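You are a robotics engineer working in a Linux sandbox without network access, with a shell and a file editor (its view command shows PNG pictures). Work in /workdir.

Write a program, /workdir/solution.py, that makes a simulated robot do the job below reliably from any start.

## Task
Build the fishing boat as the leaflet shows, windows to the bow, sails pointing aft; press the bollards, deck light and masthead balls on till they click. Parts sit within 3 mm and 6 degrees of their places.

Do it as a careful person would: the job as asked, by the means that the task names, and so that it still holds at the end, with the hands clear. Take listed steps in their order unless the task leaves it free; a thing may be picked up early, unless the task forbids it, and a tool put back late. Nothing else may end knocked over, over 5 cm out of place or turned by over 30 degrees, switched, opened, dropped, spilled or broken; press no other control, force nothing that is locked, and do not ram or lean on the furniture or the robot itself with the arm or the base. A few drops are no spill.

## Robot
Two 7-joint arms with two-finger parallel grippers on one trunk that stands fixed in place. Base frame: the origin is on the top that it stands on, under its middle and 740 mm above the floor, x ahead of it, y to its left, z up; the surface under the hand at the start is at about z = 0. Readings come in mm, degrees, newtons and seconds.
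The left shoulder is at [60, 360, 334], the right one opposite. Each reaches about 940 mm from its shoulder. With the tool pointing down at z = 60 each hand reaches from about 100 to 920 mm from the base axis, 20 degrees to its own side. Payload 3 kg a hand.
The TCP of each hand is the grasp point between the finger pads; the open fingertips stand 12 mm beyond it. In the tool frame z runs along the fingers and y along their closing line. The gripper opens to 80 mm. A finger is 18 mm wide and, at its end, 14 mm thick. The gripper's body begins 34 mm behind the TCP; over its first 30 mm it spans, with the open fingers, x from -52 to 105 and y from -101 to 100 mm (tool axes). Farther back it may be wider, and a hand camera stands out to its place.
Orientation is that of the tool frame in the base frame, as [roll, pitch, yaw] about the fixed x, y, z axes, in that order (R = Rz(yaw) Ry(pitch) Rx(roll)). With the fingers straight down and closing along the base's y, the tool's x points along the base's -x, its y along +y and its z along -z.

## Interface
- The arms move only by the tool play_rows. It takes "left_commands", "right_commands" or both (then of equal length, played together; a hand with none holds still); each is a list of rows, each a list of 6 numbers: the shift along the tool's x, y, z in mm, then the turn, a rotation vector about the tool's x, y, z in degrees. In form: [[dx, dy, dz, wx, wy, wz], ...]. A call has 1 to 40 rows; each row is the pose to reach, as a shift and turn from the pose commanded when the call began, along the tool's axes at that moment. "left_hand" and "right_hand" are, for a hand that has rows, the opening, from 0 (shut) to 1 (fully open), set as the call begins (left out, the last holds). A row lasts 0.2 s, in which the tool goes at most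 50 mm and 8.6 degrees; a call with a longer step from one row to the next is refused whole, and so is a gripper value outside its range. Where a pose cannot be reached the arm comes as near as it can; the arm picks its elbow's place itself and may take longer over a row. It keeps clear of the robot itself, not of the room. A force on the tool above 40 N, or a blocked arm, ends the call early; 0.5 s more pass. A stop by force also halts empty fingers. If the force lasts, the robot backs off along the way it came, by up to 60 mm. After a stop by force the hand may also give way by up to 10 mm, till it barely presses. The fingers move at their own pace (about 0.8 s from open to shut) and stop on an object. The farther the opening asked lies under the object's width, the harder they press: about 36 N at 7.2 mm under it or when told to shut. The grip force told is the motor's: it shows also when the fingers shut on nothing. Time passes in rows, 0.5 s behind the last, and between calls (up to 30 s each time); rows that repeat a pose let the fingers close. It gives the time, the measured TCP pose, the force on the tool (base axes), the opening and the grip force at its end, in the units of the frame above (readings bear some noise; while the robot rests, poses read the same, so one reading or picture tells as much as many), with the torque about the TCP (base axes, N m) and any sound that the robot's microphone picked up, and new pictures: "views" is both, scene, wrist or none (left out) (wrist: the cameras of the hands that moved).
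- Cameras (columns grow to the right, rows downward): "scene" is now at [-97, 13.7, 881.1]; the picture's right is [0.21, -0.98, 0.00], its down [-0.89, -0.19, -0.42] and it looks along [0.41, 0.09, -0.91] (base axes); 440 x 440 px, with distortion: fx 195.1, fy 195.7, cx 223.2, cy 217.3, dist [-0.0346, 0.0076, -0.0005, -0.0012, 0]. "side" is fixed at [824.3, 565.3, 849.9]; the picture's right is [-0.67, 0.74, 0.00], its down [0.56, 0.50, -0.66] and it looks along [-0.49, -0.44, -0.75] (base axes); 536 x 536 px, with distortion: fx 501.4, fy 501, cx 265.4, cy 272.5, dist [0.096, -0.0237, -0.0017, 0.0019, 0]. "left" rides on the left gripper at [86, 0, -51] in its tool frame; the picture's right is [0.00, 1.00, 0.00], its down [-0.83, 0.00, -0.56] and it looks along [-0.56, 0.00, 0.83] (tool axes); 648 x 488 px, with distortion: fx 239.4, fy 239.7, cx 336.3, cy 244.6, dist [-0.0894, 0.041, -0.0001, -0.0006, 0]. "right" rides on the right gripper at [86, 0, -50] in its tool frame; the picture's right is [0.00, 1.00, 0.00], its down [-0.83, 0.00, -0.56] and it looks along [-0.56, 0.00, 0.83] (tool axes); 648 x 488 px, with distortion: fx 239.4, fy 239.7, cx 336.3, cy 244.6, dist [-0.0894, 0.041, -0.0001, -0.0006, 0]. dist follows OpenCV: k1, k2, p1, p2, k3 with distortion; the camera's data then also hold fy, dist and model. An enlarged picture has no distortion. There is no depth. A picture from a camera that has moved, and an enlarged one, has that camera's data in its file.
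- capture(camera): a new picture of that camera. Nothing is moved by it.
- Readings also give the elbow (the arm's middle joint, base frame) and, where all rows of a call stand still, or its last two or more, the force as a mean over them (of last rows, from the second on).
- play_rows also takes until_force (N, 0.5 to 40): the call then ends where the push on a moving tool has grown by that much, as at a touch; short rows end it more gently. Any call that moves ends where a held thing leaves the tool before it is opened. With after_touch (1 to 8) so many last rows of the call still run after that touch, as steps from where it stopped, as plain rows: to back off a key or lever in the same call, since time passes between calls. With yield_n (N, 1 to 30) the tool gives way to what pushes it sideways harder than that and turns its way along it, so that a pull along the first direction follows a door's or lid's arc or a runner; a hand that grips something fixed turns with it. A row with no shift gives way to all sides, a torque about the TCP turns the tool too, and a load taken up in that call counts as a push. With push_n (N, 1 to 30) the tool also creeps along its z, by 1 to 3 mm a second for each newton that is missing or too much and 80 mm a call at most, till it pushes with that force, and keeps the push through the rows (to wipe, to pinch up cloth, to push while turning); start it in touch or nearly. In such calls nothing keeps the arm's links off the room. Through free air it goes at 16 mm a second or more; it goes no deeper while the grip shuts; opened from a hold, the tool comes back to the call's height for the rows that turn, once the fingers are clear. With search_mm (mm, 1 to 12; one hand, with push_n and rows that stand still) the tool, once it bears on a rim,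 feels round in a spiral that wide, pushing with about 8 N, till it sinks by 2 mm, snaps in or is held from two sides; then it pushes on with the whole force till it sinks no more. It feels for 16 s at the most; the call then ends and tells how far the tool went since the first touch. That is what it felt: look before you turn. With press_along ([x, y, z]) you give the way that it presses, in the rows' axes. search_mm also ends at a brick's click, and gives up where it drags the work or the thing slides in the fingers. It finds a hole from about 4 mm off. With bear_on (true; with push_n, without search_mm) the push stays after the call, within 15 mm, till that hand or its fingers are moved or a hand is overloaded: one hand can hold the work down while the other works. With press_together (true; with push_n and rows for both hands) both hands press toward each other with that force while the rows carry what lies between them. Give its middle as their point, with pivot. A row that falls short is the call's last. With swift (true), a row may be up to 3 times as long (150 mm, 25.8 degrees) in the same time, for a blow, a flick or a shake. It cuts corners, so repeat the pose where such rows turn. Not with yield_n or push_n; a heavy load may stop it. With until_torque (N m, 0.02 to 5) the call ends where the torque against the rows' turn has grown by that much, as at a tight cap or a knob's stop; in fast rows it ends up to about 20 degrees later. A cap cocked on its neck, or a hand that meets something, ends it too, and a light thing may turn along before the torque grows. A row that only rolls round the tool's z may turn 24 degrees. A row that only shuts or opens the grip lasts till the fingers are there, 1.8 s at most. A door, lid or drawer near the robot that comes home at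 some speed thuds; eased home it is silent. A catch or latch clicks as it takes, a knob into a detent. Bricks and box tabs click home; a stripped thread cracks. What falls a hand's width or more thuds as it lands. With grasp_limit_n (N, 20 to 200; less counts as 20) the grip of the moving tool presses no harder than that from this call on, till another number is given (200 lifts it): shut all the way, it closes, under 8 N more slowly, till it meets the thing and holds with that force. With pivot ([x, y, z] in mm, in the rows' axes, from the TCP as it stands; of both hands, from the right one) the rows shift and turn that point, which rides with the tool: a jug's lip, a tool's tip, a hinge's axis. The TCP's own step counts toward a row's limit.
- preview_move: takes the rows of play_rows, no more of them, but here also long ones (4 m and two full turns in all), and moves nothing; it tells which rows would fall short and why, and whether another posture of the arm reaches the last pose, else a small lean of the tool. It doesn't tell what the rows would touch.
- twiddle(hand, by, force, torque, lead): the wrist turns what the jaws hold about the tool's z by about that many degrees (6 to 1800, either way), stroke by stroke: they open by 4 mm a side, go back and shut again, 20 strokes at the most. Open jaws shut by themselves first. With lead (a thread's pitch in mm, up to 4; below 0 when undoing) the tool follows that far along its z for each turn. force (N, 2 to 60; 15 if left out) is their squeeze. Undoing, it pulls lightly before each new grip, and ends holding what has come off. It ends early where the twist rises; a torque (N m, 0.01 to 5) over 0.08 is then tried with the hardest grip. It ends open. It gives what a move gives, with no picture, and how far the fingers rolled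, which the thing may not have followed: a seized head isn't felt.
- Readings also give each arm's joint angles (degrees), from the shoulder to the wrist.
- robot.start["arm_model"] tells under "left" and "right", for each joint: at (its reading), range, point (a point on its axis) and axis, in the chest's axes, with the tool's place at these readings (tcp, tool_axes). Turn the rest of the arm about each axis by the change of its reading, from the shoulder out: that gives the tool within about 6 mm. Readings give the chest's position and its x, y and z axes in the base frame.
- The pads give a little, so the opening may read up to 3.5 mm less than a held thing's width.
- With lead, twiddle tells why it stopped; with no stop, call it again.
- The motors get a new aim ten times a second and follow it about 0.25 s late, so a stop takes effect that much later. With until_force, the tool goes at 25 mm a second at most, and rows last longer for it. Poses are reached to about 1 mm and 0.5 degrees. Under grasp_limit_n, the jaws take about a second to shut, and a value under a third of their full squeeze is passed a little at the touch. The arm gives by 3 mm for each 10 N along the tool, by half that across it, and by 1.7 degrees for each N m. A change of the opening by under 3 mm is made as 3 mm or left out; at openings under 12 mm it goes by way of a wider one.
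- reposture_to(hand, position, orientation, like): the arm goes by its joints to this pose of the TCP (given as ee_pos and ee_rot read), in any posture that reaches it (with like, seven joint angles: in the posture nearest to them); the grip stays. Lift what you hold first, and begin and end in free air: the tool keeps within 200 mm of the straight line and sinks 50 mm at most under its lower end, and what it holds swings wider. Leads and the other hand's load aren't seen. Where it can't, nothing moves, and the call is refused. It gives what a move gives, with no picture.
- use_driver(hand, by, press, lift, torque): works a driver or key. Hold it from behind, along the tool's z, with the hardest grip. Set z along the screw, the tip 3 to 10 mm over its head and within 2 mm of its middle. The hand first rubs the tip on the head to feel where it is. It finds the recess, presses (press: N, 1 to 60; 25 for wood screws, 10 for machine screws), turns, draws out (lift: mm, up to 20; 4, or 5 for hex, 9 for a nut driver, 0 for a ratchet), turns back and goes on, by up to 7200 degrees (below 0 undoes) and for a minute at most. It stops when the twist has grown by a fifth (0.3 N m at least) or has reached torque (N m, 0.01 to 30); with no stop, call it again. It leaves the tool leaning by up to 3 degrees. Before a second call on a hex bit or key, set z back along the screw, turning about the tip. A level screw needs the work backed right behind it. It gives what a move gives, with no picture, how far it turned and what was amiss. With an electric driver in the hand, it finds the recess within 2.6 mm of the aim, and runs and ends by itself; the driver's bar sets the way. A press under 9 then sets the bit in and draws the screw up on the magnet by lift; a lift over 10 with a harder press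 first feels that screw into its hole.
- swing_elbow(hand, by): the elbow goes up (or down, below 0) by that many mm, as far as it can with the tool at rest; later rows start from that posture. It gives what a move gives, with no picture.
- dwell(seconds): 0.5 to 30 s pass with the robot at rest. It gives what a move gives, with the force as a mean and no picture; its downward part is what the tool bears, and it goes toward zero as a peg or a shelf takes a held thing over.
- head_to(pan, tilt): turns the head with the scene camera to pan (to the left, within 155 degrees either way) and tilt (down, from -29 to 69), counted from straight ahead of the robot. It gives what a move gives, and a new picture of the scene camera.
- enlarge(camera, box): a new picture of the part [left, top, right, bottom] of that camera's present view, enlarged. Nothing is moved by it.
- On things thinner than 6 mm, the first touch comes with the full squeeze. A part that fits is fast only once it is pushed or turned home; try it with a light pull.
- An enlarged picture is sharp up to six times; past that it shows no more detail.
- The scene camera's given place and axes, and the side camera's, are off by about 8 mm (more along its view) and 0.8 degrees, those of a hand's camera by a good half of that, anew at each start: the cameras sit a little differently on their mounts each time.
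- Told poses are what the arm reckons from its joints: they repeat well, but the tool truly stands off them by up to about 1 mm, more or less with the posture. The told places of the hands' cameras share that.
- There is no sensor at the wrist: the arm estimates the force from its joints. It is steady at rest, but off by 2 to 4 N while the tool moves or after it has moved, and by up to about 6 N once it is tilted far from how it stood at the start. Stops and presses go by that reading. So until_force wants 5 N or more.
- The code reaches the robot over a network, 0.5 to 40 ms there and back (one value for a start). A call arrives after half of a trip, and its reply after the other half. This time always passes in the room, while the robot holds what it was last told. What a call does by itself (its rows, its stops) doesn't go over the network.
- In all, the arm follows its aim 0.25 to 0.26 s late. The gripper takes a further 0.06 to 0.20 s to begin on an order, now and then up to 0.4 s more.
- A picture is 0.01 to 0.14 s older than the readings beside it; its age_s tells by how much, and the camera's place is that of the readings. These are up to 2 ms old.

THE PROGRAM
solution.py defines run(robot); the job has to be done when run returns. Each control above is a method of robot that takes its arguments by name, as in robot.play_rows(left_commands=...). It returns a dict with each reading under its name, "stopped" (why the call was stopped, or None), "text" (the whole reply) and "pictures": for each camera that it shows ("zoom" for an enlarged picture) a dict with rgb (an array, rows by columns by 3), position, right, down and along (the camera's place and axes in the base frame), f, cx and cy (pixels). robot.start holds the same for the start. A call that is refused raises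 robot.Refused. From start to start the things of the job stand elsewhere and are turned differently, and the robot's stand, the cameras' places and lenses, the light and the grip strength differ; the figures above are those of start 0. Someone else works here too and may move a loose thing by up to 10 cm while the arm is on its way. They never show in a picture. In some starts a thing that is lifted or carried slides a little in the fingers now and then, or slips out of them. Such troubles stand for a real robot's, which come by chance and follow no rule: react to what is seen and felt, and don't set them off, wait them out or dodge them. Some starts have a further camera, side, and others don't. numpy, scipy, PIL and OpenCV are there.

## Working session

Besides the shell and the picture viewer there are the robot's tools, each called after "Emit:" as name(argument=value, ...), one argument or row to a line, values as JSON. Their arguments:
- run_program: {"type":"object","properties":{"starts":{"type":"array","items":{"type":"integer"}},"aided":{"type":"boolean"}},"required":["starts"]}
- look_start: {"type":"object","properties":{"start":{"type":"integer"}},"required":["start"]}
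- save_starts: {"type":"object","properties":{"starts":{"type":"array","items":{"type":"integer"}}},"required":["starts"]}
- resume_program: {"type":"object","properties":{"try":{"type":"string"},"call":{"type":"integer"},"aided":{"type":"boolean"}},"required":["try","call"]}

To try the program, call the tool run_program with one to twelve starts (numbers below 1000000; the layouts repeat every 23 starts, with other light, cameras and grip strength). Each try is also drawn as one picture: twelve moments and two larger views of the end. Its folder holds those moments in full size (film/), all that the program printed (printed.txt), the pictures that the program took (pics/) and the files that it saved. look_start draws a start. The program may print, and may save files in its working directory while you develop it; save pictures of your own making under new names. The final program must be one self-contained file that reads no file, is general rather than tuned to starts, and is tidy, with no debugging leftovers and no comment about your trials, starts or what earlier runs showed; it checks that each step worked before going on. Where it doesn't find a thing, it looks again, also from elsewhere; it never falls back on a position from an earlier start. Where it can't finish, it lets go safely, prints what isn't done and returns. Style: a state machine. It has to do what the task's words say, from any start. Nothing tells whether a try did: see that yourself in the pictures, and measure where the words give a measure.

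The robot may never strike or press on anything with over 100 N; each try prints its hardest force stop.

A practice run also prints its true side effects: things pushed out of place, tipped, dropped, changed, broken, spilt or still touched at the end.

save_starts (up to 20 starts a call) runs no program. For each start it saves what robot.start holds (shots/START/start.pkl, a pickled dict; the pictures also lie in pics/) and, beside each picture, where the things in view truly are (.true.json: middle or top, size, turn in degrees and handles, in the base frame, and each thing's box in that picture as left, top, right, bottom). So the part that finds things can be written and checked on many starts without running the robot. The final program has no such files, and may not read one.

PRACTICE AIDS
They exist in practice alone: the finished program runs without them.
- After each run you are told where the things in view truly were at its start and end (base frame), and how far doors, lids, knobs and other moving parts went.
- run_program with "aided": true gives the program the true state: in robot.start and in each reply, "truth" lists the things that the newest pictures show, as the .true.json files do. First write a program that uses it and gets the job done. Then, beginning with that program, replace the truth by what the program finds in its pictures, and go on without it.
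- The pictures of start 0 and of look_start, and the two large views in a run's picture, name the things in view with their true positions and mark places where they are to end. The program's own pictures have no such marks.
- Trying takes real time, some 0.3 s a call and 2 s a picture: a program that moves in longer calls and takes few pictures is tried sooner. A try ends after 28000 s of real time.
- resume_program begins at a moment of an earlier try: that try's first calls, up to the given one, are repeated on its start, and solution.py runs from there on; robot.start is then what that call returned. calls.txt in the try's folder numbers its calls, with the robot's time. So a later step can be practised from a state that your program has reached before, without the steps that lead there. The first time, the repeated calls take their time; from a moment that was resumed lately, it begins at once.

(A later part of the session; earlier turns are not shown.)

View /workdir/v/a.png

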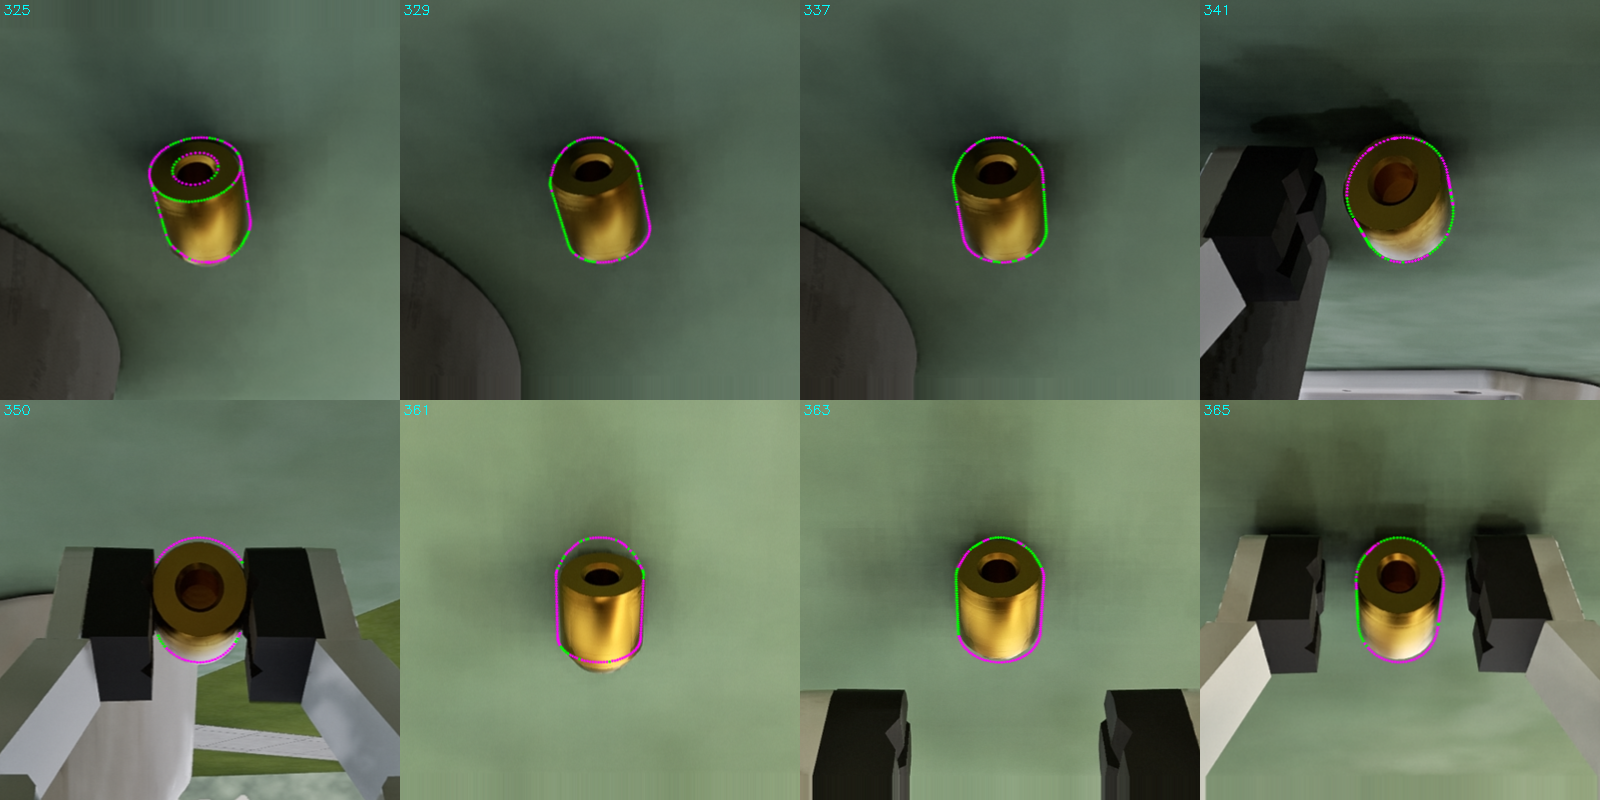

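```bash
cd /workdir && cat > dev/n6.py <<'EOF'
exec(open('/workdir/dev/ev.py').read())
step=next(s for s in STEPS if s.name=='deck light')
_print([t for t in truth_at('35_3',361) if t['name']=='deck light'])
for run in runs('32','33','34','35'):
    es=[e for e in looks(run) if e.get('part')=='deck light' and 'take' in e['caller']]
    if not es: continue
    e=es[-1]; P=np.array(e['things']['deck light'][0]); t=[t for t in truth_at(run,e['call']) if t['name']=='deck light']
    if t: _print(run,e['call'],'axis %.0f'%np.degrees(np.arctan2(P[1,2],P[0,2])),t[0]['yaw'],t[0].get('tilt'),(carry(P,[0,0,10])-t[0]['centre']).round(1),end=' | ')
EOF
python3 dev/n6.py; sed -n 1,151p src/b_shapes.py
```

```text
[{'name': 'deck light', 'centre': [354.0, -263.0, 8.0], 'size': [16.0, 16.0, 20.0], 'yaw': -59.0, 'tilt': 90, 'foot_top_z': [-2.0, 18.0]}]
34_15 440 axis 124 161.0 90 [-0.3  0.3  0. ] | 34_56 369 axis -127 -114.0 90 [-0.3 -0.3 -0. ] | 34_62 335 axis -7 -91.0 90 [-0.   0.1 -0. ] | 34_63 317 axis 24 39.0 90 [ 0.1  0.5 -0. ] | 34_64 365 axis -176 -166.0 90 [-0.5 -0.4 -0. ] | 34_68 394 axis 120 133.0 90 [ 0.  -0.1 -0. ] | 34_70 324 axis -73 -63.0 90 [ 1.2 -0.6 -0. ] | 34_73 447 axis -145 -59.0 90 [-0.7 -0.5 -0. ] | 34_74 360 axis 120 -150.0 90 [-1.3 -1.3 -0. ] | 34_75 327 axis 176 -91.0 90 [-1.1 -0.3 -0. ] | 34_77 417 axis 74 87.0 90 [ 0.2  0.5 -0. ] | 35_11 333 axis -41 -27.0 90 [-0.6  0.6  0. ] | 35_12 360 axis -93 179.0 90 [-0.9  0.  -0. ] | 35_19 372 axis 88 -1.0 90 [ 0.9 -1.2 -0. ] | 35_20 404 axis 174 -172.0 90 [-0.4  0.  -0. ] | 35_21 336 axis 29 119.0 90 [-0.1 -0.8 -0. ] | 35_22 349 axis 120 133.0 90 [ 0.9 -0.5 -0. ] | 35_3 365 axis 30 -59.0 90 [ 4.8  1.9 -0. ] | 35_63 325 axis 25 39.0 90 [ 0.1  0.2 -0. ] | 35_73 206 axis 22 -143.0 90 [5.8 1.5 0. ] | 35_86 338 axis 25 39.0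 90 [ 0.4  1.5 -0. ] | 35_9 324 axis 157 172.0 90 [-0.6 -0.  -0. ] | 35_96 461 axis -145 -60.0 90 [ 0.5 -0.2 -0. ] | 
# ---------------------------------------------------------------- solid models

FIELD_MARGIN = 24.0     # a shape's table of distances reaches this far beyond it


def circle(radius, z, x=0.0, y=0.0, count=32):
    around = np.arange(count) * 2 * math.pi / count
    return np.c_[x + radius * np.cos(around), y + radius * np.sin(around), np.full(count, float(z))]


def rectangle(length, width, z, x=0.0, y=0.0):
    return np.array([[x + a * length / 2, y + b * width / 2, z] for a, b in ((1, 1), (-1, 1), (-1, -1), (1, -1))])


def lathe(profile, x=0.0, y=0.0):
    """A convex solid of revolution, as a stack of rings, from (radius, z) pairs."""
    return np.array([circle(radius, z, x, y) for radius, z in profile])


def block(length, width, bottom, top, x=0.0, y=0.0):
    return np.array([rectangle(length, width, bottom, x, y), rectangle(length, width, top, x, y)])


def prism(polygon, bottom, top):
    """An upright solid over a convex polygon of (x, y) corners."""
    return np.array([[[x, y, z] for x, y in polygon] for z in (bottom, top)], float)


def plate(polygon, near, far):
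    """A solid between two values of y, over a convex polygon of (x, z) corners."""
    return prism(polygon, near, far)[..., [0, 2, 1]]


class Shape:
    """Convex solids, each a stack of rings, and closed lines (marks) drawn on them.

    Cameras look for the edges of the solids and for the marks; `plain` solids only hide things and take up room.
    """

    def __init__(self, solids=(), marks=(), plain=(), step=1.0, grain=2.5):
        self.makeup, self.solids = (solids, marks, plain), [*solids, *plain]
        self.grain = grain
        self.corners = np.concatenate([rings.reshape(-1, 3) for rings in self.solids])
        self.low, self.high = self.corners.min(0), self.corners.max(0)
        self.middle, self.radius = (self.low + self.high) / 2, np.linalg.norm(self.high - self.low) / 2
        self.planes = []
        edges = [self._add_solid(rings) for rings in self.solids][:len(solids)]
        edges += [(line, np.roll(line, -1, 0), 0 * line, 0 * line) for line in marks]
        if edges:
            start, end, face_a, face_b = (np.concatenate(column) for column in zip(*edges))
            count = np.maximum(1, np.round(np.linalg.norm(end - start, axis=1) / step)).astype(int)
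            edge = np.repeat(np.arange(len(start)), count)
            along = np.concatenate([(np.arange(n) + 0.5) / n for n in count])
            self.points = start[edge] + along[:, None] * (end - start)[edge]
            self.tangents = unit(end - start)[edge]
            self.face_a, self.face_b = face_a[edge], face_b[edge]
            self.crease = np.sum(self.face_a * self.face_b, 1) < math.cos(math.radians(40))

    def _add_solid(self, rings):
        """Notes the solid's bounding planes; returns its edges, with the normals of the two faces at each."""
        ahead = np.roll(rings, -1, 1)
        middle = rings.mean((0, 1))
        sides = unit(np.cross(ahead[1:] - rings[:-1], rings[1:] - ahead[:-1]))
        sides *= np.sign(np.sum(sides * (rings[1:] - middle), -1, keepdims=True))
        cap = unit(np.cross(rings[0] - rings[0].mean(0), ahead[0] - rings[0].mean(0)).sum(0))
        cap = np.tile(cap * np.sign(cap @ (rings[-1, 0] - rings[0, 0])), (1, rings.shape[1], 1))
        normals = np.concatenate([sides.reshape(-1, 3), -cap[0, :1], cap[0, :1]])
        corners = rings.reshape(-1, 3)
        radius = np.linalg.norm(corners - middle, axis=1).max()
        self.planes.append((normals, (corners @ normals.T).max(0), middle, radius))
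        faces = np.concatenate([-cap, sides, cap])
        pairs = ((rings, rings[:-1]), (ahead, rings[1:]), (faces[:-1], np.roll(sides, 1, 1)), (faces[1:], sides))
        return [np.concatenate([a.reshape(-1, 3), b.reshape(-1, 3)]) for a, b in pairs]

    def outline(self, eye):
        """Indices of the edge points that are a rim or a crease from this eye (in the shape's axes)."""
        rays = eye - self.points
        a, b = np.sum(rays * self.face_a, 1), np.sum(rays * self.face_b, 1)
        return np.flatnonzero((a * b < 0) | (self.crease & (a >= 0) & (b >= 0)))

    def hides(self, eye, points, margin=-0.15):
        """Which points lie behind or inside the shape, grown by the margin."""
        hidden = np.zeros(len(points), bool)
        rays = eye - points
        directions = unit(rays)
        for normals, offsets, middle, radius in self.planes:
            along = directions @ (eye - middle)
            near = np.flatnonzero((np.sum((eye - middle) ** 2) - along ** 2 < (radius + abs(margin)) ** 2) & ~hidden)
            if len(near):
                rate = rays[near] @ normals.T
                rate[np.abs(rate) < 1e-9] = 1e-9
                reach = (offsets + margin - points[near] @ normals.T) / rate
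                enters = np.where(rate < 0, reach, 0).max(1).clip(0)
                hidden[near] = enters < np.where(rate > 0, reach, 1).min(1)
        return hidden

    def surface(self, spacing):
        """Points about that far apart on all faces."""
        found = []
        for rings in self.solids:
            ends = [np.tile(ring.mean(0), (1, len(ring), 1)) for ring in rings[[0, -1]]]
            stack = np.concatenate([ends[0], rings, ends[1]])
            for a, b in itertools.pairwise(stack):
                strips = np.linspace(a, b, 2 + int(np.linalg.norm(a - b, axis=1).max() / spacing))
                ahead = np.roll(strips, -1, 1)
                found.append(np.linspace(strips, ahead, 2 + int(np.abs(strips - ahead).max() / spacing)).reshape(-1, 3))
        found = np.concatenate(found)
        return found[np.unique(np.round(found / (0.7 * spacing)), axis=0, return_index=True)[1]]

    def _field(self):
        """The distance to the surface, in cells, on a grid round the shape."""
        points = (self.surface(0.8 * self.grain) - self.low + FIELD_MARGIN) / self.grain
        owner = np.full(np.ceil((self.high - self.low + 2 * FIELD_MARGIN) / self.grain).astype(int) + 1, -1, np.int32)
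        owner[tuple(points.round().astype(int).T)] = np.arange(len(points))
        owner = owner[tuple(ndimage.distance_transform_edt(owner < 0, return_distances=False, return_indices=True))]
        nodes = np.indices(owner.shape, sparse=True)
        return np.sqrt(sum((nodes[k] - points[owner, k]) ** 2 for k in range(3))).astype(np.float32)

    def distance(self, points):
        """From each point to the surface; beyond the grid, somewhat less."""
        inside = np.clip(points, self.low - FIELD_MARGIN, self.high + FIELD_MARGIN)
        cells = (inside - self.low + FIELD_MARGIN) / self.grain
        within = self.grain * ndimage.map_coordinates(self._field, cells.T, order=1, mode="nearest")
        beyond = np.abs(points - inside)
        return np.sqrt(within ** 2 + np.sum(beyond * (beyond + 2 * FIELD_MARGIN), 1))


@dataclass
class Beads:
    """Spheres that stand in for an arm where it hides things."""

    centres: np.ndarray
    radii: np.ndarray

    def hides(self, eye, points, margin=0.0):
        to, radii = self.centres - eye, self.radii + 2 + margin
        outside = np.linalg.norm(to, axis=1) > radii
        to, radii = to[outside], radii[outside]
        along = np.clip(unit(points - eye) @ to.T, 0, np.linalg.norm(points - eye, axis=1)[:, None])
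        return np.any(np.sum(to ** 2, 1) - along ** 2 < radii ** 2, 1)


def screened(eye, points, screens, margin=0.0):
    """Which points the screens, given as (shape, pose), hide from the eye."""
    hidden = np.zeros(len(points), bool)
    for shape, pose in screens:
        into = inverse(pose)
        hidden[~hidden] = shape.hides(carry(into, eye), carry(into, points[~hidden]), margin)
    return hidden
```

```bash
cd /workdir && cat > dev/n7.py <<'EOF'
# builds the set of close looks at the lying deck light -> /tmp/dl.pkl
exec(open('/workdir/dev/ev.py').read())
step=next(s for s in STEPS if s.name=='deck light'); out=[]
rest=DECK_LIGHT.rests[0][0]
for run in runs('32','33','34','35'):
    if not glob.glob(rundir(run)+'/pics/*'): continue
    groups=collections.defaultdict(list); last=None
    tr_={}
    for c in calls_of(run):
        if isinstance(c[3],dict) and c[3].get('truth'):
            for t in c[3]['truth']:
                if t['name']=='deck light': last=t
        tr_[c[0]]=last
    for e in looks(run):
        t=tr_.get(e['call'])
        if not t or t['centre'][2]>9 or t.get('tilt')!=90: continue
        mine=e.get('part')=='deck light' and ('take' in e['caller'] or 'find_again' in e['caller'])
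        if not mine and 'identify' not in e['caller']: continue
        p=builder(run).fake.by[e['call']][3]['pictures'].get('zoom')
        if p is None: continue
        d=np.array(t['centre'])-p['position']; px=np.array([d@p['right'],d@p['down']])/(d@p['along'])*p['f']+[p['cx'],p['cy']]
        if not mine and np.abs(px-[324,244]).max()>110: continue
        b,h,v=stage(e)
        v.screens=b.world.screens([*b.scout.loose(h),*b.world.clutter])
        groups[tuple(t['centre'])].append((e['call'],e['caller'][-2] if not mine else e['caller'][-3],v))
    for c,vs in groups.items():
        best=[]
        for yaw in range(0,360,15):
            P=frame([c[0],c[1],0],yaw)@rest; tot=0
            for _,_,v in vs:
                Q,sh=refine([v],DECK_LIGHT.shape,P,(1.5,1.5,0,0,0,3),about=DECK_LIGHT.shape.middle)
                tot+=(sh-0.25)*len(Sight(v,DECK_LIGHT.shape,inverse(v.pose)@Q).points)
            best.append((tot,yaw))
        tot,yaw=max(best); other=max(x for x in best if abs(wrap(x[1]-yaw,360))>90)
        P,_=refine([v for *_,v in vs],DECK_LIGHT.shape,frame([c[0],c[1],0],yaw)@rest,(1.5,1.5,0,0,0,4),about=DECK_LIGHT.shape.middle)
        _print(run,c,len(vs),yaw,round(tot),round(other[0]),flush=True)
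        out+= [(run,call,who,P) for call,who,v in vs]
    builder.cache_clear(); calls_of.cache_clear(); looks.cache_clear()
pickle.dump(out,open('/workdir/dev/dl.pkl','wb')); _print(len(out))
EOF
time python3 dev/n7.py | paste - - 
```

```text
32_14 (401.0, 28.0, 8.0) 1 75 98 36	32_7 (412.0, -13.0, 8.0) 1 90 83 7
34_15 (63.0, -109.0, 8.0) 5 165 292 23	34_15 (329.0, -231.0, 8.0) 3 120 246 91
34_56 (248.0, -491.0, 8.0) 4 240 152 24	34_62 (185.0, -471.0, 8.0) 4 30 216 43
34_62 (361.0, -320.0, 8.0) 3 0 97 45	34_63 (432.0, -218.0, 8.0) 4 30 254 35
34_64 (303.0, -499.0, 8.0) 4 180 291 91	34_68 (235.0, -533.0, 8.0) 4 120 328 111
34_70 (445.0, -214.0, 8.0) 4 285 195 32	34_73 (166.0, -383.0, 8.0) 4 210 189 27
34_73 (361.0, -219.0, 8.0) 3 210 196 58	34_74 (270.0, -122.0, 8.0) 5 105 114 24
34_74 (330.0, -220.0, 8.0) 3 150 67 0	34_75 (260.0, -399.0, 8.0) 4 210 223 -12
34_75 (351.0, -271.0, 8.0) 3 180 191 57	34_77 (468.0, -328.0, 8.0) 4 75 336 110
35_11 (298.0, -392.0, 8.0) 4 315 228 40	35_12 (216.0, -397.0, 8.0) 4 255 222 69
35_12 (359.0, -321.0, 8.0) 3 270 225 1	35_19 (278.0, -235.0, 8.0) 5 45 200 17
35_19 (371.0, -320.0, 8.0) 3 90 251 18	35_20 (535.0, -361.0, 8.0) 6 180 276 50
35_21 (195.0, -186.0, 8.0) 4 45 221 33	35_21 (357.0, -317.0, 8.0) 3 30 227 29
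35_22 (235.0, -533.0, 8.0) 6 120 447 104	35_3 (81.0, 43.0, 8.0) 7 270 509 67
35_3 (354.0, -263.0, 8.0) 3 210 167 8	35_63 (432.0, -218.0, 8.0) 4 30 236 41
35_73 (166.0, -383.0, 8.0) 5 210 243 40	35_73 (142.0, -385.0, 8.0) 1 225 59 16
35_86 (432.0, -218.0, 8.0) 4 30 197 1	35_9 (465.0, 156.0, 8.0) 4 165 139 28
35_96 (166.0, -383.0, 8.0) 4 210 216 35	35_96 (358.0, -220.0, 8.0) 3 210 174 53
136	
real	1m2.634s
user	1m2.522s
sys	0m0.448s
```

```bash
cd /workdir && cat > dev/n8.py <<'EOF'
exec(open('/workdir/dev/ev.py').read())
D=pickle.load(open('/workdir/dev/dl.pkl','rb')); out=[]; prev=None
for run,call,who,P in D:
    if run!=prev: builder.cache_clear(); calls_of.cache_clear(); looks.cache_clear(); prev=run
    e=at(run,call); b,h,v=stage(e)
    out.append(dict(run=run,call=call,who=who,P=P,pic=dict(rgb=v.rgb,position=v.pose[:3,3],right=v.pose[:3,0],down=v.pose[:3,1],along=v.pose[:3,2],f=v.focal[0],fy=v.focal[1],cx=v.centre[0]+.5,cy=v.centre[1]+.5),green=v.green,tool=v.tool,opening=h.opening))
pickle.dump(out,open('/workdir/dev/dlv.pkl','wb'))
EOF
python3 dev/n8.py; cat > dev/dl.py <<'EOF'
exec(open('/workdir/dev/ev.py').read())
D=pickle.load(open('/workdir/dev/dlv.pkl','rb'))
def view_of(d):
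    v=View(d['pic']); v.tool=d['tool']; v.robot=[(PALM,v.tool),*((FINGER,v.tool@p) for p in finger_poses(d['opening']))]; return v.balance(d['green'])
EOF
cat > dev/n9.py <<'EOF'
exec(open('/workdir/dev/dl.py').read())
S=DECK_LIGHT.shape; ims=[]
for d in D[2::6][:20]:
    v=view_of(d); P,sh=refine([v],S,d['P'],(1,1,0,0,0,2),about=S.middle)
    ims.append(crop(v,S,[P],320,f"{d['run']} {d['call']} {d['who']} {sh:.2f}",grow=.7))
sheet(ims,5)
EOF
python3 dev/n9.py
```

```text
(no output)
```

View /workdir/v/a.png

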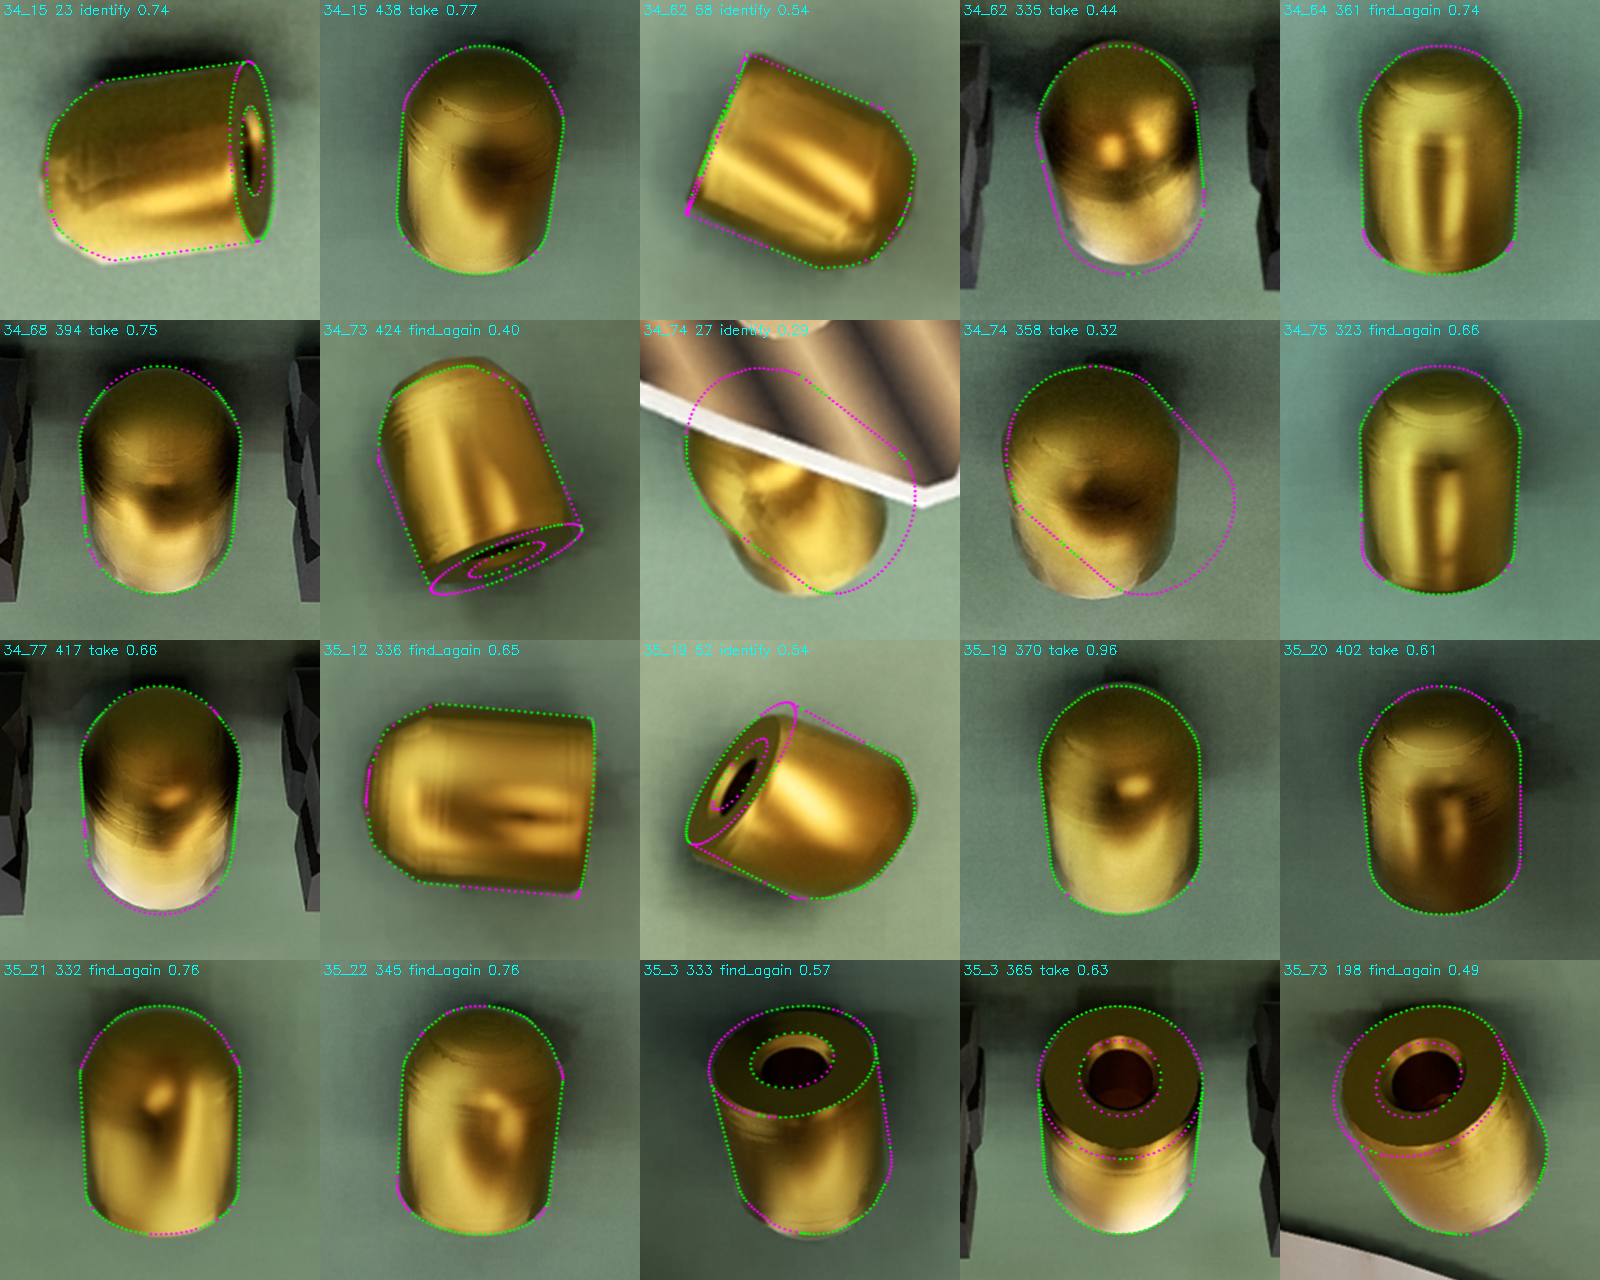

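```bash
cd /workdir && cat > dev/n10.py <<'EOF'
exec(open('/workdir/dev/dl.py').read())
D=[d for d in D if d['run']!='34_74']
hole=[d for d in D if unit(d['pic']['position']-d['P'][:3,3])@d['P'][:3,2]<0.1]; other=[d for d in D if not any(d is x for x in hole)]
_print(len(hole),len(other))
U=hole[:34]+other[::5]
for d in U: d['v']=view_of(d); d['v']._hsv=None
def shape(p): return Shape([lathe([(p[0],0),(p[8],p[1]),(p[8],p[2]),(p[3],17),(p[4],19),(p[5],p[6])])],[circle(p[7],0)],step=0.6)
def score(p,keep=False):
    S=shape(p); t=[]
    for d in U:
        P,sh=refine([d['v']],S,d['P'],(1,1,.7,0,0,3),(6,4,2,2) if keep else (3,2),about=S.middle)
        if keep: d['P']=P
        t.append(sh)
    return np.mean(t)
p=np.array([7.5,1.5,14.2,6.7,5,1.5,20,3.9,8.]); best=score(p,1); best=score(p); _print(best)
for it in range(3):
    for k,st in enumerate([.15,.6,.5,.25,.4,.8,.2,.15,.08]):
        for sgn in (1,-1):
            while True:
                q=p.copy(); q[k]+=sgn*st/(1+.5*it)
                if q[1]<.3: break
                s=score(q)
                if s>best+.0005: p,best=q,s
                else: break
    score(p,1); best=score(p); _print(np.round(p,2).tolist(),best,flush=True)
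EOF
time python3 dev/n10.py
```

```text
42 86
0.7447963633854301
[7.5, 1.5, 14.7, 6.7, 5.0, 2.3, 20.2, 3.9, 7.92] 0.8102832015683833
[7.5, 1.5, 14.7, 6.7, 5.27, 2.3, 20.2, 3.9, 7.92] 0.8250015630703006
[7.5, 1.5, 14.95, 6.82, 5.27, 2.3, 20.2, 3.98, 7.92] 0.8336384330390335
real	0m13.179s
user	0m13.050s
sys	0m0.398s
```

```bash
cd /workdir && cat > /tmp/e3.py <<'EOF'
import sys; sys.path.insert(0,'dev'); from ed import *
sub('d_kit.py','''DECK_LIGHT = Kind(Shape([lathe([(8, 0), (8, 14.2), (6.7, 17), (5, 19), (1.5, 20)])], [circle(4, 0)], step=0.6),
''','''DECK_LIGHT = Kind(Shape([lathe([(7.5, 0), (7.9, 1.5), (7.9, 14.9), (6.8, 17), (5.3, 19), (2.3, 20.2)])],
                        [circle(3.95, 0)], step=0.6),
''')
EOF
python3 /tmp/e3.py; cat > dev/n11.py <<'EOF'
exec(open('/workdir/dev/dl.py').read())
K=DECK_LIGHT; S=K.shape; bad=0; M=[]
for d in D:
    v=view_of(d); P=d['P']
    s=examine(v,K,carry(P,S.middle)+[2,-1,0],12,K.rests)
    err=np.degrees(np.arccos(np.clip(s.pose[:3,2]@P[:3,2],-1,1)))
    fr=-unit(v.eye-P[:3,3])@P[:3,2]
    res=[]
    for yaw in range(0,360,15):
        Q=frame(carry(s.pose,S.middle)*[1,1,0],yaw)@K.rests[0][0]
        Q,sh=refine([v],S,Q,ON_TABLE,about=S.middle); n=len(Sight(v,S,inverse(v.pose)@Q).points)
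        res.append((Q[:3,2]@P[:3,2]>0,sh,(sh-.25)*n))
    res=np.array(res); r,w=res[res[:,0]>0],res[res[:,0]==0]
    M.append((fr,r[:,1].max()-w[:,1].max(),r[:,2].max()-w[:,2].max()))
    if err>12 or M[-1][1]<.08 or M[-1][2]<8: _print(d['run'],d['call'],d['who'],'frontal %.2f err %.0f cover %.2f share %.2f | right %.2f %.0f wrong %.2f %.0f'%(fr,err,s.cover,s.share,*r[:,1:].max(0),*w[:,1:].max(0)))
EOF
time python3 dev/n11.py
```

```text
34_15 23 identify frontal 0.27 err 173 cover 0.83 share 0.54 | right 0.72 97 wrong 0.54 39
34_68 392 take frontal -0.72 err 179 cover 0.90 share 0.58 | right 0.44 26 wrong 0.59 70
34_74 27 identify frontal -0.66 err 20 cover 0.52 share 0.50 | right 0.42 24 wrong 0.26 3
34_74 336 find_again frontal 0.55 err 20 cover 0.86 share 0.94 | right 0.93 139 wrong 0.44 27
34_74 340 find_again frontal 0.47 err 19 cover 0.88 share 0.89 | right 0.89 129 wrong 0.38 17
34_74 342 take frontal 0.61 err 19 cover 0.83 share 0.91 | right 0.91 136 wrong 0.41 23
34_74 344 take frontal 0.77 err 164 cover 0.70 share 0.64 | right 0.41 32 wrong 0.63 55
34_74 356 find_again frontal -0.61 err 33 cover 0.89 share 0.60 | right 0.93 93 wrong 0.43 36
34_74 358 take frontal -0.74 err 29 cover 0.82 share 0.74 | right 0.74 69 wrong 0.33 16
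34_74 360 take frontal -0.85 err 30 cover 0.71 share 0.39 | right 0.36 15 wrong 0.33 17
34_75 58 identify frontal 0.36 err 172 cover 0.84 share 0.55 | right 0.34 17 wrong 0.50 34
35_21 336 take frontal -0.86 err 176 cover 0.79 share 0.40 | right 0.73 69 wrong 0.39 29
35_3 339 take frontal 0.79 err 175 cover 0.79 share 0.76 | right 0.33 17 wrong 0.70 65
35_73 204 take frontal 0.87 err 171 cover 0.67 share 0.55 | right 0.26 3 wrong 0.77 73
35_73 206 take frontal 0.94 err 159 cover 0.79 share 0.60 | right 0.47 53 wrong 0.69 62
35_86 338 take frontal -0.86 err 174 cover 0.75 share 0.57 | right 0.23 -2 wrong 0.55 60
real	0m40.699s
user	0m41.011s
sys	0m0.220s
```

```bash
cd /workdir && cat > /tmp/e4.py <<'EOF'
import sys; sys.path.insert(0,'dev'); from ed import *
sub('i_scout.py','''def examine(view, kind, point, reach, rests, floor=0.0):''','''def either_way(view, sighting):
    """Fits a small round part that lies on its side both ways round; the Sighting with more of its edges in place."""
    shape, middle = sighting.kind.shape, carry(sighting.pose, sighting.kind.shape.middle)
    found = []
    for end in (0, 180):
        poses = [frame(middle, end + yaw) @ frame(-middle) @ sighting.pose for yaw in span(87, 6)]
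        pose = search(view, shape, poses, grid(span(6, 0.4), span(6, 0.4), [0.0]))
        pose, share = refine([view], shape, pose, ON_TABLE, (5, 3, 2, 2), shape.middle)
        found.append(Sighting(sighting.kind, pose, sighting.cover, share))
    return max(found, key=lambda way: (way.share - 0.25) * edge_count(view, shape, way.pose))


def examine(view, kind, point, reach, rests, floor=0.0):''')
sub('i_scout.py','''        if best is None or sighting.score > best.score + 0.12:
''','''        if period and not kind.period and kind.shape.radius < 20 and sighting.cover > 0.4:
            sighting = either_way(view, sighting)
        if best is None or sighting.score > best.score + 0.12:
''')
sub('i_scout.py','''        hidden = len(Sight(views[-1], part.shape, inverse(views[-1].pose) @ pose).points) < 30
''','''        hidden = edge_count(views[-1], part.shape, pose) < 30
''')
sub('i_scout.py','''            shown = [len(Sight(view, shape, inverse(view.pose) @ pose).points) + 1e-3 for view in views]
''','''            shown = [edge_count(view, shape, pose) + 1e-3 for view in views]
''')
sub('c_vision.py','''def sweep(view, shape,''','''def edge_count(view, shape, pose):
    """How many edge points the picture would show of a shape in that pose."""
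    return len(Sight(view, shape, inverse(view.pose) @ pose).points)


def sweep(view, shape,''')
EOF
python3 /tmp/e4.py; cat > dev/n11.py <<'EOF'
exec(open('/workdir/dev/dl.py').read())
K=DECK_LIGHT; S=K.shape; bad=0; M=[]
_ec=edge_count; _rf=refine; L=[]
def refine(*a,**k):
    r=_rf(*a,**k); L.append((r[1],(r[1]-.25)*_ec(a[0][0],S,r[0]))); return r
t0=time.time()
for d in D:
    v=view_of(d); P=d['P']
    s=examine(v,K,carry(P,S.middle)+[2,-1,0],12,K.rests[:1]); two=L[-2:]
    s2=examine(v,K,carry(P,S.middle)+[2,-1,0],12,K.rests[1:])
    err=np.degrees(np.arccos(np.clip(s.pose[:3,2]@P[:3,2],-1,1)))
    fr=-unit(v.eye-P[:3,3])@P[:3,2]; M.append(s.share)
    if err>12 or abs(two[0][1]-two[1][1])<22 or s2.score>s.score-.1: _print(d['run'],d['call'],d['who'],'frontal %.2f err %.0f cover %.2f share %.2f'%(fr,err,s.cover,s.share),np.round(two,2).tolist(),'standing %.2f'%s2.score)
_print(np.percentile(M,[5,25,50]).round(2).tolist(),(time.time()-t0)/len(D))
EOF
time python3 dev/n11.py
```

```text
34_56 367 take frontal -0.76 err 2 cover 0.91 share 0.98 [[0.98, 101.37], [0.64, 80.66]] standing 1.30
34_56 369 take frontal -0.89 err 1 cover 0.84 share 0.74 [[0.74, 67.38], [0.55, 61.89]] standing 1.06
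34_62 335 take frontal -0.86 err 3 cover 0.72 share 0.68 [[0.68, 61.66], [0.45, 41.59]] standing 0.94
34_63 315 take frontal -0.71 err 2 cover 0.89 share 0.83 [[0.83, 80.37], [0.54, 60.77]] standing 1.47
34_63 317 take frontal -0.85 err 2 cover 0.75 share 0.75 [[0.75, 70.98], [0.58, 68.77]] standing 0.93
34_64 363 take frontal -0.73 err 0 cover 0.90 share 0.92 [[0.92, 92.12], [0.65, 80.75]] standing 1.39
34_68 392 take frontal -0.72 err 1 cover 0.90 share 0.91 [[0.59, 71.05], [0.91, 91.47]] standing 1.52
34_68 394 take frontal -0.86 err 1 cover 0.76 share 0.91 [[0.91, 93.94], [0.64, 79.72]] standing 0.96
34_70 322 take frontal -0.73 err 1 cover 0.89 share 0.89 [[0.89, 88.42], [0.62, 75.87]] standing 1.48
34_73 445 take frontal -0.73 err 1 cover 0.91 share 0.94 [[0.94, 95.57], [0.61, 74.34]] standing 1.43
34_73 447 take frontal -0.86 err 4 cover 0.86 share 0.74 [[0.74, 70.9], [0.52, 55.78]] standing 1.12
34_74 27 identify frontal -0.66 err 164 cover 0.52 share 0.41 [[0.39, 18.78], [0.41, 33.98]] standing 0.93
34_74 336 find_again frontal 0.55 err 20 cover 0.86 share 0.94 [[0.94, 140.4], [0.78, 72.2]] standing 1.19
34_74 340 find_again frontal 0.47 err 20 cover 0.88 share 0.90 [[0.9, 130.73], [0.65, 54.08]] standing 1.19
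34_74 342 take frontal 0.61 err 19 cover 0.83 share 0.91 [[0.91, 137.31], [0.8, 75.59]] standing 1.32
34_74 344 take frontal 0.77 err 21 cover 0.70 share 0.63 [[0.67, 56.91], [0.63, 76.84]] standing 1.01
34_74 356 find_again frontal -0.61 err 29 cover 0.89 share 0.88 [[0.88, 86.57], [0.53, 58.12]] standing 1.51
34_74 358 take frontal -0.74 err 151 cover 0.82 share 0.60 [[0.74, 69.46], [0.6, 72.53]] standing 1.19
34_74 360 take frontal -0.85 err 29 cover 0.71 share 0.67 [[0.67, 58.13], [0.43, 22.26]] standing 0.66
34_75 327 take frontal -0.87 err 2 cover 0.79 share 0.75 [[0.75, 71.52], [0.57, 65.9]] standing 1.02
34_77 415 take frontal -0.74 err 1 cover 0.87 share 0.86 [[0.86, 84.84], [0.61, 73.71]] standing 1.36
34_77 417 take frontal -0.87 err 0 cover 0.66 share 0.89 [[0.89, 91.85], [0.63, 77.49]] standing 0.78
35_12 360 take frontal -0.86 err 0 cover 0.86 share 0.72 [[0.72, 67.85], [0.48, 46.16]] standing 1.12
35_19 352 take frontal -0.73 err 5 cover 0.92 share 0.76 [[0.76, 70.49], [0.52, 55.51]] standing 1.36
35_19 372 take frontal -0.88 err 1 cover 0.72 share 0.57 [[0.57, 43.77], [0.45, 41.43]] standing 0.86
35_20 404 take frontal -0.85 err 1 cover 0.76 share 0.77 [[0.77, 74.84], [0.57, 67.52]] standing 1.02
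35_21 336 take frontal -0.86 err 1 cover 0.79 share 0.66 [[0.48, 47.7], [0.66, 58.89]] standing 0.97
35_22 347 take frontal -0.72 err 1 cover 0.88 share 0.83 [[0.83, 79.38], [0.57, 66.71]] standing 1.48
35_22 349 take frontal -0.86 err 0 cover 0.75 share 0.78 [[0.78, 75.8], [0.59, 67.77]] standing 0.86
35_63 323 take frontal -0.71 err 2 cover 0.89 share 0.79 [[0.79, 74.79], [0.51, 53.77]] standing 1.48
35_63 325 take frontal -0.85 err 3 cover 0.75 share 0.76 [[0.76, 72.02], [0.59, 70.57]] standing 0.91
35_86 336 take frontal -0.73 err 5 cover 0.90 share 0.85 [[0.85, 83.22], [0.59, 68.39]] standing 1.45
35_9 320 find_again frontal -0.59 err 1 cover 0.90 share 0.75 [[0.75, 66.67], [0.48, 47.06]] standing 1.28
35_9 322 take frontal -0.72 err 3 cover 0.88 share 0.72 [[0.72, 65.5], [0.52, 56.1]] standing 1.44
35_96 459 take frontal -0.73 err 1 cover 0.90 share 0.82 [[0.82, 78.13], [0.57, 65.1]] standing 1.27
35_96 461 take frontal -0.87 err 175 cover 0.85 share 0.58 [[0.67, 59.98], [0.58, 66.18]] standing 1.11
[0.66, 0.78, 0.88] 0.9173889037440804
real	2m5.384s
user	2m5.696s
sys	0m0.764s
```

```bash
cd /workdir && cat > /tmp/e5.py <<'EOF'
import sys; sys.path.insert(0,'dev'); from ed import *
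between('i_scout.py','def either_way(','def examine(','''def either_way(view, sighting, lying):
    """Fits a small round part by its edges alone, and both ways round if it lies; the better Sighting."""
    shape, middle = sighting.kind.shape, carry(sighting.pose, sighting.kind.shape.middle)
    found = []
    for yaws in (span(87, 6), span(87, 6) + 180) if lying else ([0],):
        poses = [frame(middle, yaw) @ frame(-middle) @ sighting.pose for yaw in yaws]
        pose = search(view, shape, poses, grid(span(6, 0.4), span(6, 0.4), [0.0]))
        pose, share = refine([view], shape, pose, (3, 3, 0, 0, 0, 4 * lying), (5, 3, 2, 2), shape.middle)
        found.append(Sighting(sighting.kind, pose, sighting.cover, share))
    return max(found, key=lambda way: way.share * edge_count(view, shape, way.pose) ** 0.25)


''')
sub('i_scout.py','''        if period and not kind.period and kind.shape.radius < 20 and sighting.cover > 0.4:
            sighting = either_way(view, sighting)
''','''        if not kind.period and kind.shape.radius < 20 and sighting.cover > 0.4:
            sighting = either_way(view, sighting, period > 0)
''')
EOF
python3 /tmp/e5.py; cat > dev/n12.py <<'EOF'
# identify regression: all close looks at small round parts, scores of every kind and rest (all tumbled)
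exec(open('/workdir/dev/ev.py').read())
import re
small=[WINCH,BOLLARD,DECK_LIGHT,STEPS[10].kind,STEPS[11].kind,COLLAR,BALL]
R_=collections.defaultdict(list)
for run in runs(*A):
    d=json.loads(open(rundir(run)+'/snaps.jsonl').readline())
    for l in open(rundir(run)+'/log.txt'):
        m=re.match(r'\[(\d+)\]\s+identify: \[(.*?)\] r(\d+) (STRANGER)?',l)
        if not m or int(m[1])>d['call']: continue
        point=np.array(m[2].split(),float); radius=float(m[3]); b,h,v=stage(at(run,int(m[1])))
        near=min(STEPS,key=lambda s:np.linalg.norm(np.array(d['things'][s.name][0])[:2,3]-point[:2]) if not s.racked else 1e9)
        true=None if m[4] or np.linalg.norm(np.array(d['things'][near.name][0])[:2,3]-point[:2])>30 else near.kind
        v.screens=b.world.screens([*b.scout.loose(h),*b.world.clutter])
        around = point + grid(span(radius + 2, 1), span(radius + 2, 1), [0.0]); around = around[v.shows(around, b.world.screens(b.world.clutter))]
        res=[]
        for kind in dict.fromkeys(small+[true]*(true is not None)):
            if v.sample(v.mask(kind.colours[0]),around).sum()>25:
                for k,rest in enumerate(kind.rests if kind in small else kind.rests[:1]):
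                    s=examine(v,kind,point,6 + max(0.4 * kind.shape.radius, radius - 0.7 * kind.shape.radius),[rest])
                    res.append((kind is true and k==0,s.score,kname(kind)[:8]+str(k),s))
        right=max((r[1] for r in res if r[0]),default=0); wrong=max((r for r in res if not r[0]),default=(0,0,'',None),key=lambda r:r[1])
        if true: R_[kname(true)].append((right,right-wrong[1]))
        if (true and right-wrong[1]<.15) or (not true and wrong[3] and wrong[3].credible): _print(run,m[1],true and kname(true),'%.2f'%right,wrong[2],'%.2f'%wrong[1],'ring %.2f'%ringed(v,wrong[3]) if wrong[3] else '',flush=True)
    builder.cache_clear(); calls_of.cache_clear(); looks.cache_clear()
for k,x in R_.items(): _print(k,len(x),np.min(x,0).round(2).tolist(),np.median(x,0).round(2).tolist())
EOF
(timeout 570 python3 dev/n12.py 35 > /tmp/o1.txt &) ; timeout 570 python3 dev/n12.py 34_15 34_56 34_62 34_63 34_64 34_68 34_70 34_73 34_74 34_75 34_77; sleep 15; cat /tmp/o1.txt
```

```text
34_15 17 None 0.00 deck lig0 1.17 ring 0.52
34_15 27 red side lamp 1.25 red side2 1.24 ring 0.98
34_15 46 green side lamp 1.61 green si2 1.50 ring 0.98
34_15 53 None 0.00 fore mas1 1.15 ring 0.44
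34_56 24 green side lamp 1.47 green si2 1.52 ring 0.98
34_56 53 None 0.00 fore mas1 1.16 ring 0.50
34_56 60 fore masthead ball 1.71 fore mas2 1.67 ring 0.98
34_62 24 fore masthead ball 1.64 fore mas1 1.59 ring 0.98
34_62 40 fore masthead ball 1.57 fore mas1 1.65 ring 0.98
34_62 41 red side lamp 1.59 red side1 1.51 ring 0.98
34_62 56 None 0.00 fore mas2 1.14 ring 0.36
34_63 25 red side lamp 1.43 red side2 1.35 ring 0.98
34_63 53 None 0.00 fore mas1 0.99 ring 0.02
34_64 23 red side lamp 1.43 red side2 1.36 ring 0.98
34_64 40 green side lamp 1.63 green si1 1.50 ring 0.98
34_64 47 fore masthead ball 1.70 fore mas2 1.64 ring 0.98
34_64 52 None 0.00 fore mas1 1.14 ring 0.02
34_64 53 None 0.00 port bol1 1.01 ring 0.02
34_68 19 mast collar 1.64 mast col1 1.56 ring 0.98
34_68 21 red side lamp 1.55 red side2 1.43 ring 0.98
34_68 95 None 0.00 port bol2 1.01 ring 0.02
34_70 20 None 0.00 deck lig0 1.09 ring 0.42
34_70 52 None 0.00 port bol0 1.07 ring 0.02
34_73 22 red side lamp 1.24 red side2 1.27 ring 0.98
34_73 43 green side lamp 1.52 green si2 1.44 ring 0.98
34_74 24 green side lamp 1.50 green si2 1.38 ring 0.98
34_74 41 mast collar 1.59 mast col1 1.49 ring 0.98
34_74 51 None 0.00 fore mas1 1.14 ring 0.42
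34_74 68 red side lamp 1.55 red side2 1.56 ring 0.84
34_75 22 green side lamp 1.58 green si1 1.44 ring 0.98
34_75 41 red side lamp 1.60 red side1 1.57 ring 0.98
34_75 52 None 0.00 port bol0 1.18 ring 0.02
34_77 42 fore masthead ball 1.65 fore mas2 1.58 ring 0.98
34_77 44 green side lamp 1.33 green si2 1.20 ring 0.98
34_77 50 None 0.00 fore mas0 1.12 ring 0.44
34_77 65 None 0.00 port bol1 1.16 ring 0.02
34_77 77 mast collar 1.55 mast col1 1.44 ring 0.98
orange fish load 12 [1.53, 0.49] [1.67, 1.67]
smokestack 11 [1.04, 0.35] [1.52, 0.57]
deckhouse 11 [1.03, 0.26] [1.73, 0.88]
teal fish load 11 [1.31, 0.67] [1.61, 1.34]
winch drum 11 [1.66, 0.47] [1.76, 0.54]
deck light 11 [1.48, 0.18] [1.78, 0.57]
mast collar 11 [1.55, 0.08] [1.64, 0.26]
fore masthead ball 22 [1.57, -0.08] [1.73, 0.21]
port bollard 22 [1.39, 0.19] [1.52, 0.31]
red side lamp 11 [1.24, -0.03] [1.55, 0.08]
green side lamp 11 [1.33, -0.05] [1.54, 0.13]
cabin roof 11 [1.6, 0.56] [1.69, 0.83]
wheelhouse 9 [1.38, 0.44] [1.68, 0.68]
35_11 21 wheelhouse 1.15 mast col1 1.03 ring 0.50
35_11 25 red side lamp 1.55 red side2 1.44 ring 0.98
35_11 26 green side lamp 1.23 green si2 1.16 ring 0.98
35_11 40 fore masthead ball 1.79 fore mas1 1.69 ring 0.98
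35_11 50 None 0.00 fore mas1 1.00 ring 0.26
35_11 51 None 0.00 port bol1 0.99 ring 0.02
35_12 22 red side lamp 1.42 red side1 1.39 ring 0.98
35_12 23 fore masthead ball 1.57 fore mas1 1.50 ring 0.98
35_12 26 port bollard 1.59 port bol1 1.44 ring 0.98
35_12 27 green side lamp 1.40 green si2 1.43 ring 0.98
35_19 37 fore masthead ball 1.68 fore mas1 1.65 ring 0.98
35_19 42 green side lamp 1.61 green si2 1.48 ring 0.98
35_20 21 fore masthead ball 1.49 fore mas1 1.53 ring 0.98
35_20 38 red side lamp 1.63 red side1 1.51 ring 0.98
35_20 51 None 0.00 port bol1 1.03 ring 0.02
35_20 57 None 0.00 fore mas1 1.16 ring 0.50
35_21 24 red side lamp 1.31 red side2 1.36 ring 0.98
35_21 46 green side lamp 1.56 green si2 1.48 ring 0.98
35_22 20 mast collar 1.58 mast col1 1.48 ring 0.98
35_22 21 fore masthead ball 1.70 fore mas1 1.57 ring 0.98
35_22 22 red side lamp 1.46 red side2 1.38 ring 0.98
35_22 52 fore masthead ball 1.57 fore mas1 1.45 ring 0.98
35_3 42 port bollard 1.59 port bol1 1.45 ring 0.97
35_63 17 teal fish load 1.53 winch dr0 1.62 ring 0.98
35_63 24 green side lamp 1.54 green si2 1.42 ring 0.97
35_63 25 red side lamp 1.40 red side2 1.25 ring 0.98
35_63 54 None 0.00 fore mas1 0.95 ring 0.76
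35_73 22 red side lamp 1.25 red side2 1.28 ring 0.98
35_86 19 teal fish load 1.72 winch dr0 1.67 ring 0.98
35_86 28 green side lamp 1.57 green si2 1.48 ring 0.98
35_86 29 red side lamp 1.38 red side2 1.35 ring 0.98
35_9 45 green side lamp 1.59 green si2 1.50 ring 0.98
35_96 25 fore masthead ball 1.70 fore mas1 1.59 ring 0.98
orange fish load 12 [1.4, 1.4] [1.63, 1.63]
smokestack 14 [1.39, 0.4] [1.51, 0.66]
teal fish load 13 [1.5, -0.08] [1.63, 1.62]
wheelhouse 12 [1.15, 0.12] [1.65, 0.63]
winch drum 11 [1.41, 0.43] [1.69, 0.52]
fore masthead ball 24 [1.49, -0.04] [1.71, 0.19]
port bollard 24 [1.4, 0.14] [1.54, 0.29]
red side lamp 12 [1.25, -0.05] [1.47, 0.11]
green side lamp 12 [1.23, -0.03] [1.56, 0.12]
mast collar 12 [1.58, 0.1] [1.71, 0.29]
deckhouse 12 [1.38, 0.91] [1.77, 1.33]
cabin roof 12 [1.59, 0.55] [1.71, 0.78]
deck light 12 [1.62, 0.35] [1.72, 0.55]
```

```bash
cd /workdir && cat > dev/n13.py <<'EOF'
exec(open('/workdir/dev/ev.py').read())
out=collections.defaultdict(list)
for run in runs('35','34_15','34_56','34_62','34_64','34_75'):
    seen=set()
    L=looks(run)
    for i,e in enumerate(L):
        n=e.get('part')
        if n and any(w in n for w in('lamp','ball','bollard','collar','winch','smoke')) and 'take' in e['caller'] and 'find_again' in L[i-1]['caller'] and 'take' in L[i+1]['caller']:
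            key=next(w for w in('lamp','ball','bollard','collar','winch','smoke') if w in n); P=np.array(e['things'][n][0])
            if (key in seen and key!='lamp') or e['things'][n][1]: continue
            seen.add(key); g=[]
            for x in L[i-1:i+2]:
                b,h,v=stage(x)
                g.append(dict(run=run,call=x['call'],P=P,pic=dict(rgb=v.rgb,position=v.pose[:3,3],right=v.pose[:3,0],down=v.pose[:3,1],along=v.pose[:3,2],f=v.focal[0],fy=v.focal[1],cx=v.centre[0]+.5,cy=v.centre[1]+.5),green=v.green,tool=v.tool,opening=h.opening))
            out[key].append(g)
    builder.cache_clear(); calls_of.cache_clear(); looks.cache_clear()
for k,v in out.items(): pickle.dump(v,open(f'/tmp/views_{k}.pkl','wb')); _print(k,len(v))
EOF
python3 dev/n13.py; cat > dev/n14.py <<'EOF'
exec(open('/workdir/dev/dl.py').read().replace("D=pickle","#"))
ims=[]
for key,K in dict(lamp=STEPS[10].kind,ball=BALL,bollard=BOLLARD,collar=COLLAR).items():
    G_=pickle.load(open(f'/tmp/views_{key}.pkl','rb')); S=K.shape
    for g in G_[3:5]:
        vs=[view_of(d) for d in g]; P,sh=refine(vs,S,g[0]['P'],(1,1,1,0,0,0),about=S.middle)
        for v,d in list(zip(vs,g))[:3]: ims.append(crop(v,S,[P],266,f"{d['run']} {d['call']} {sh:.2f}",grow=.62))
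sheet(ims,6)
EOF
python3 dev/n14.py
```

```text
winch 17
bollard 17
smoke 17
lamp 41
collar 17
ball 16
```

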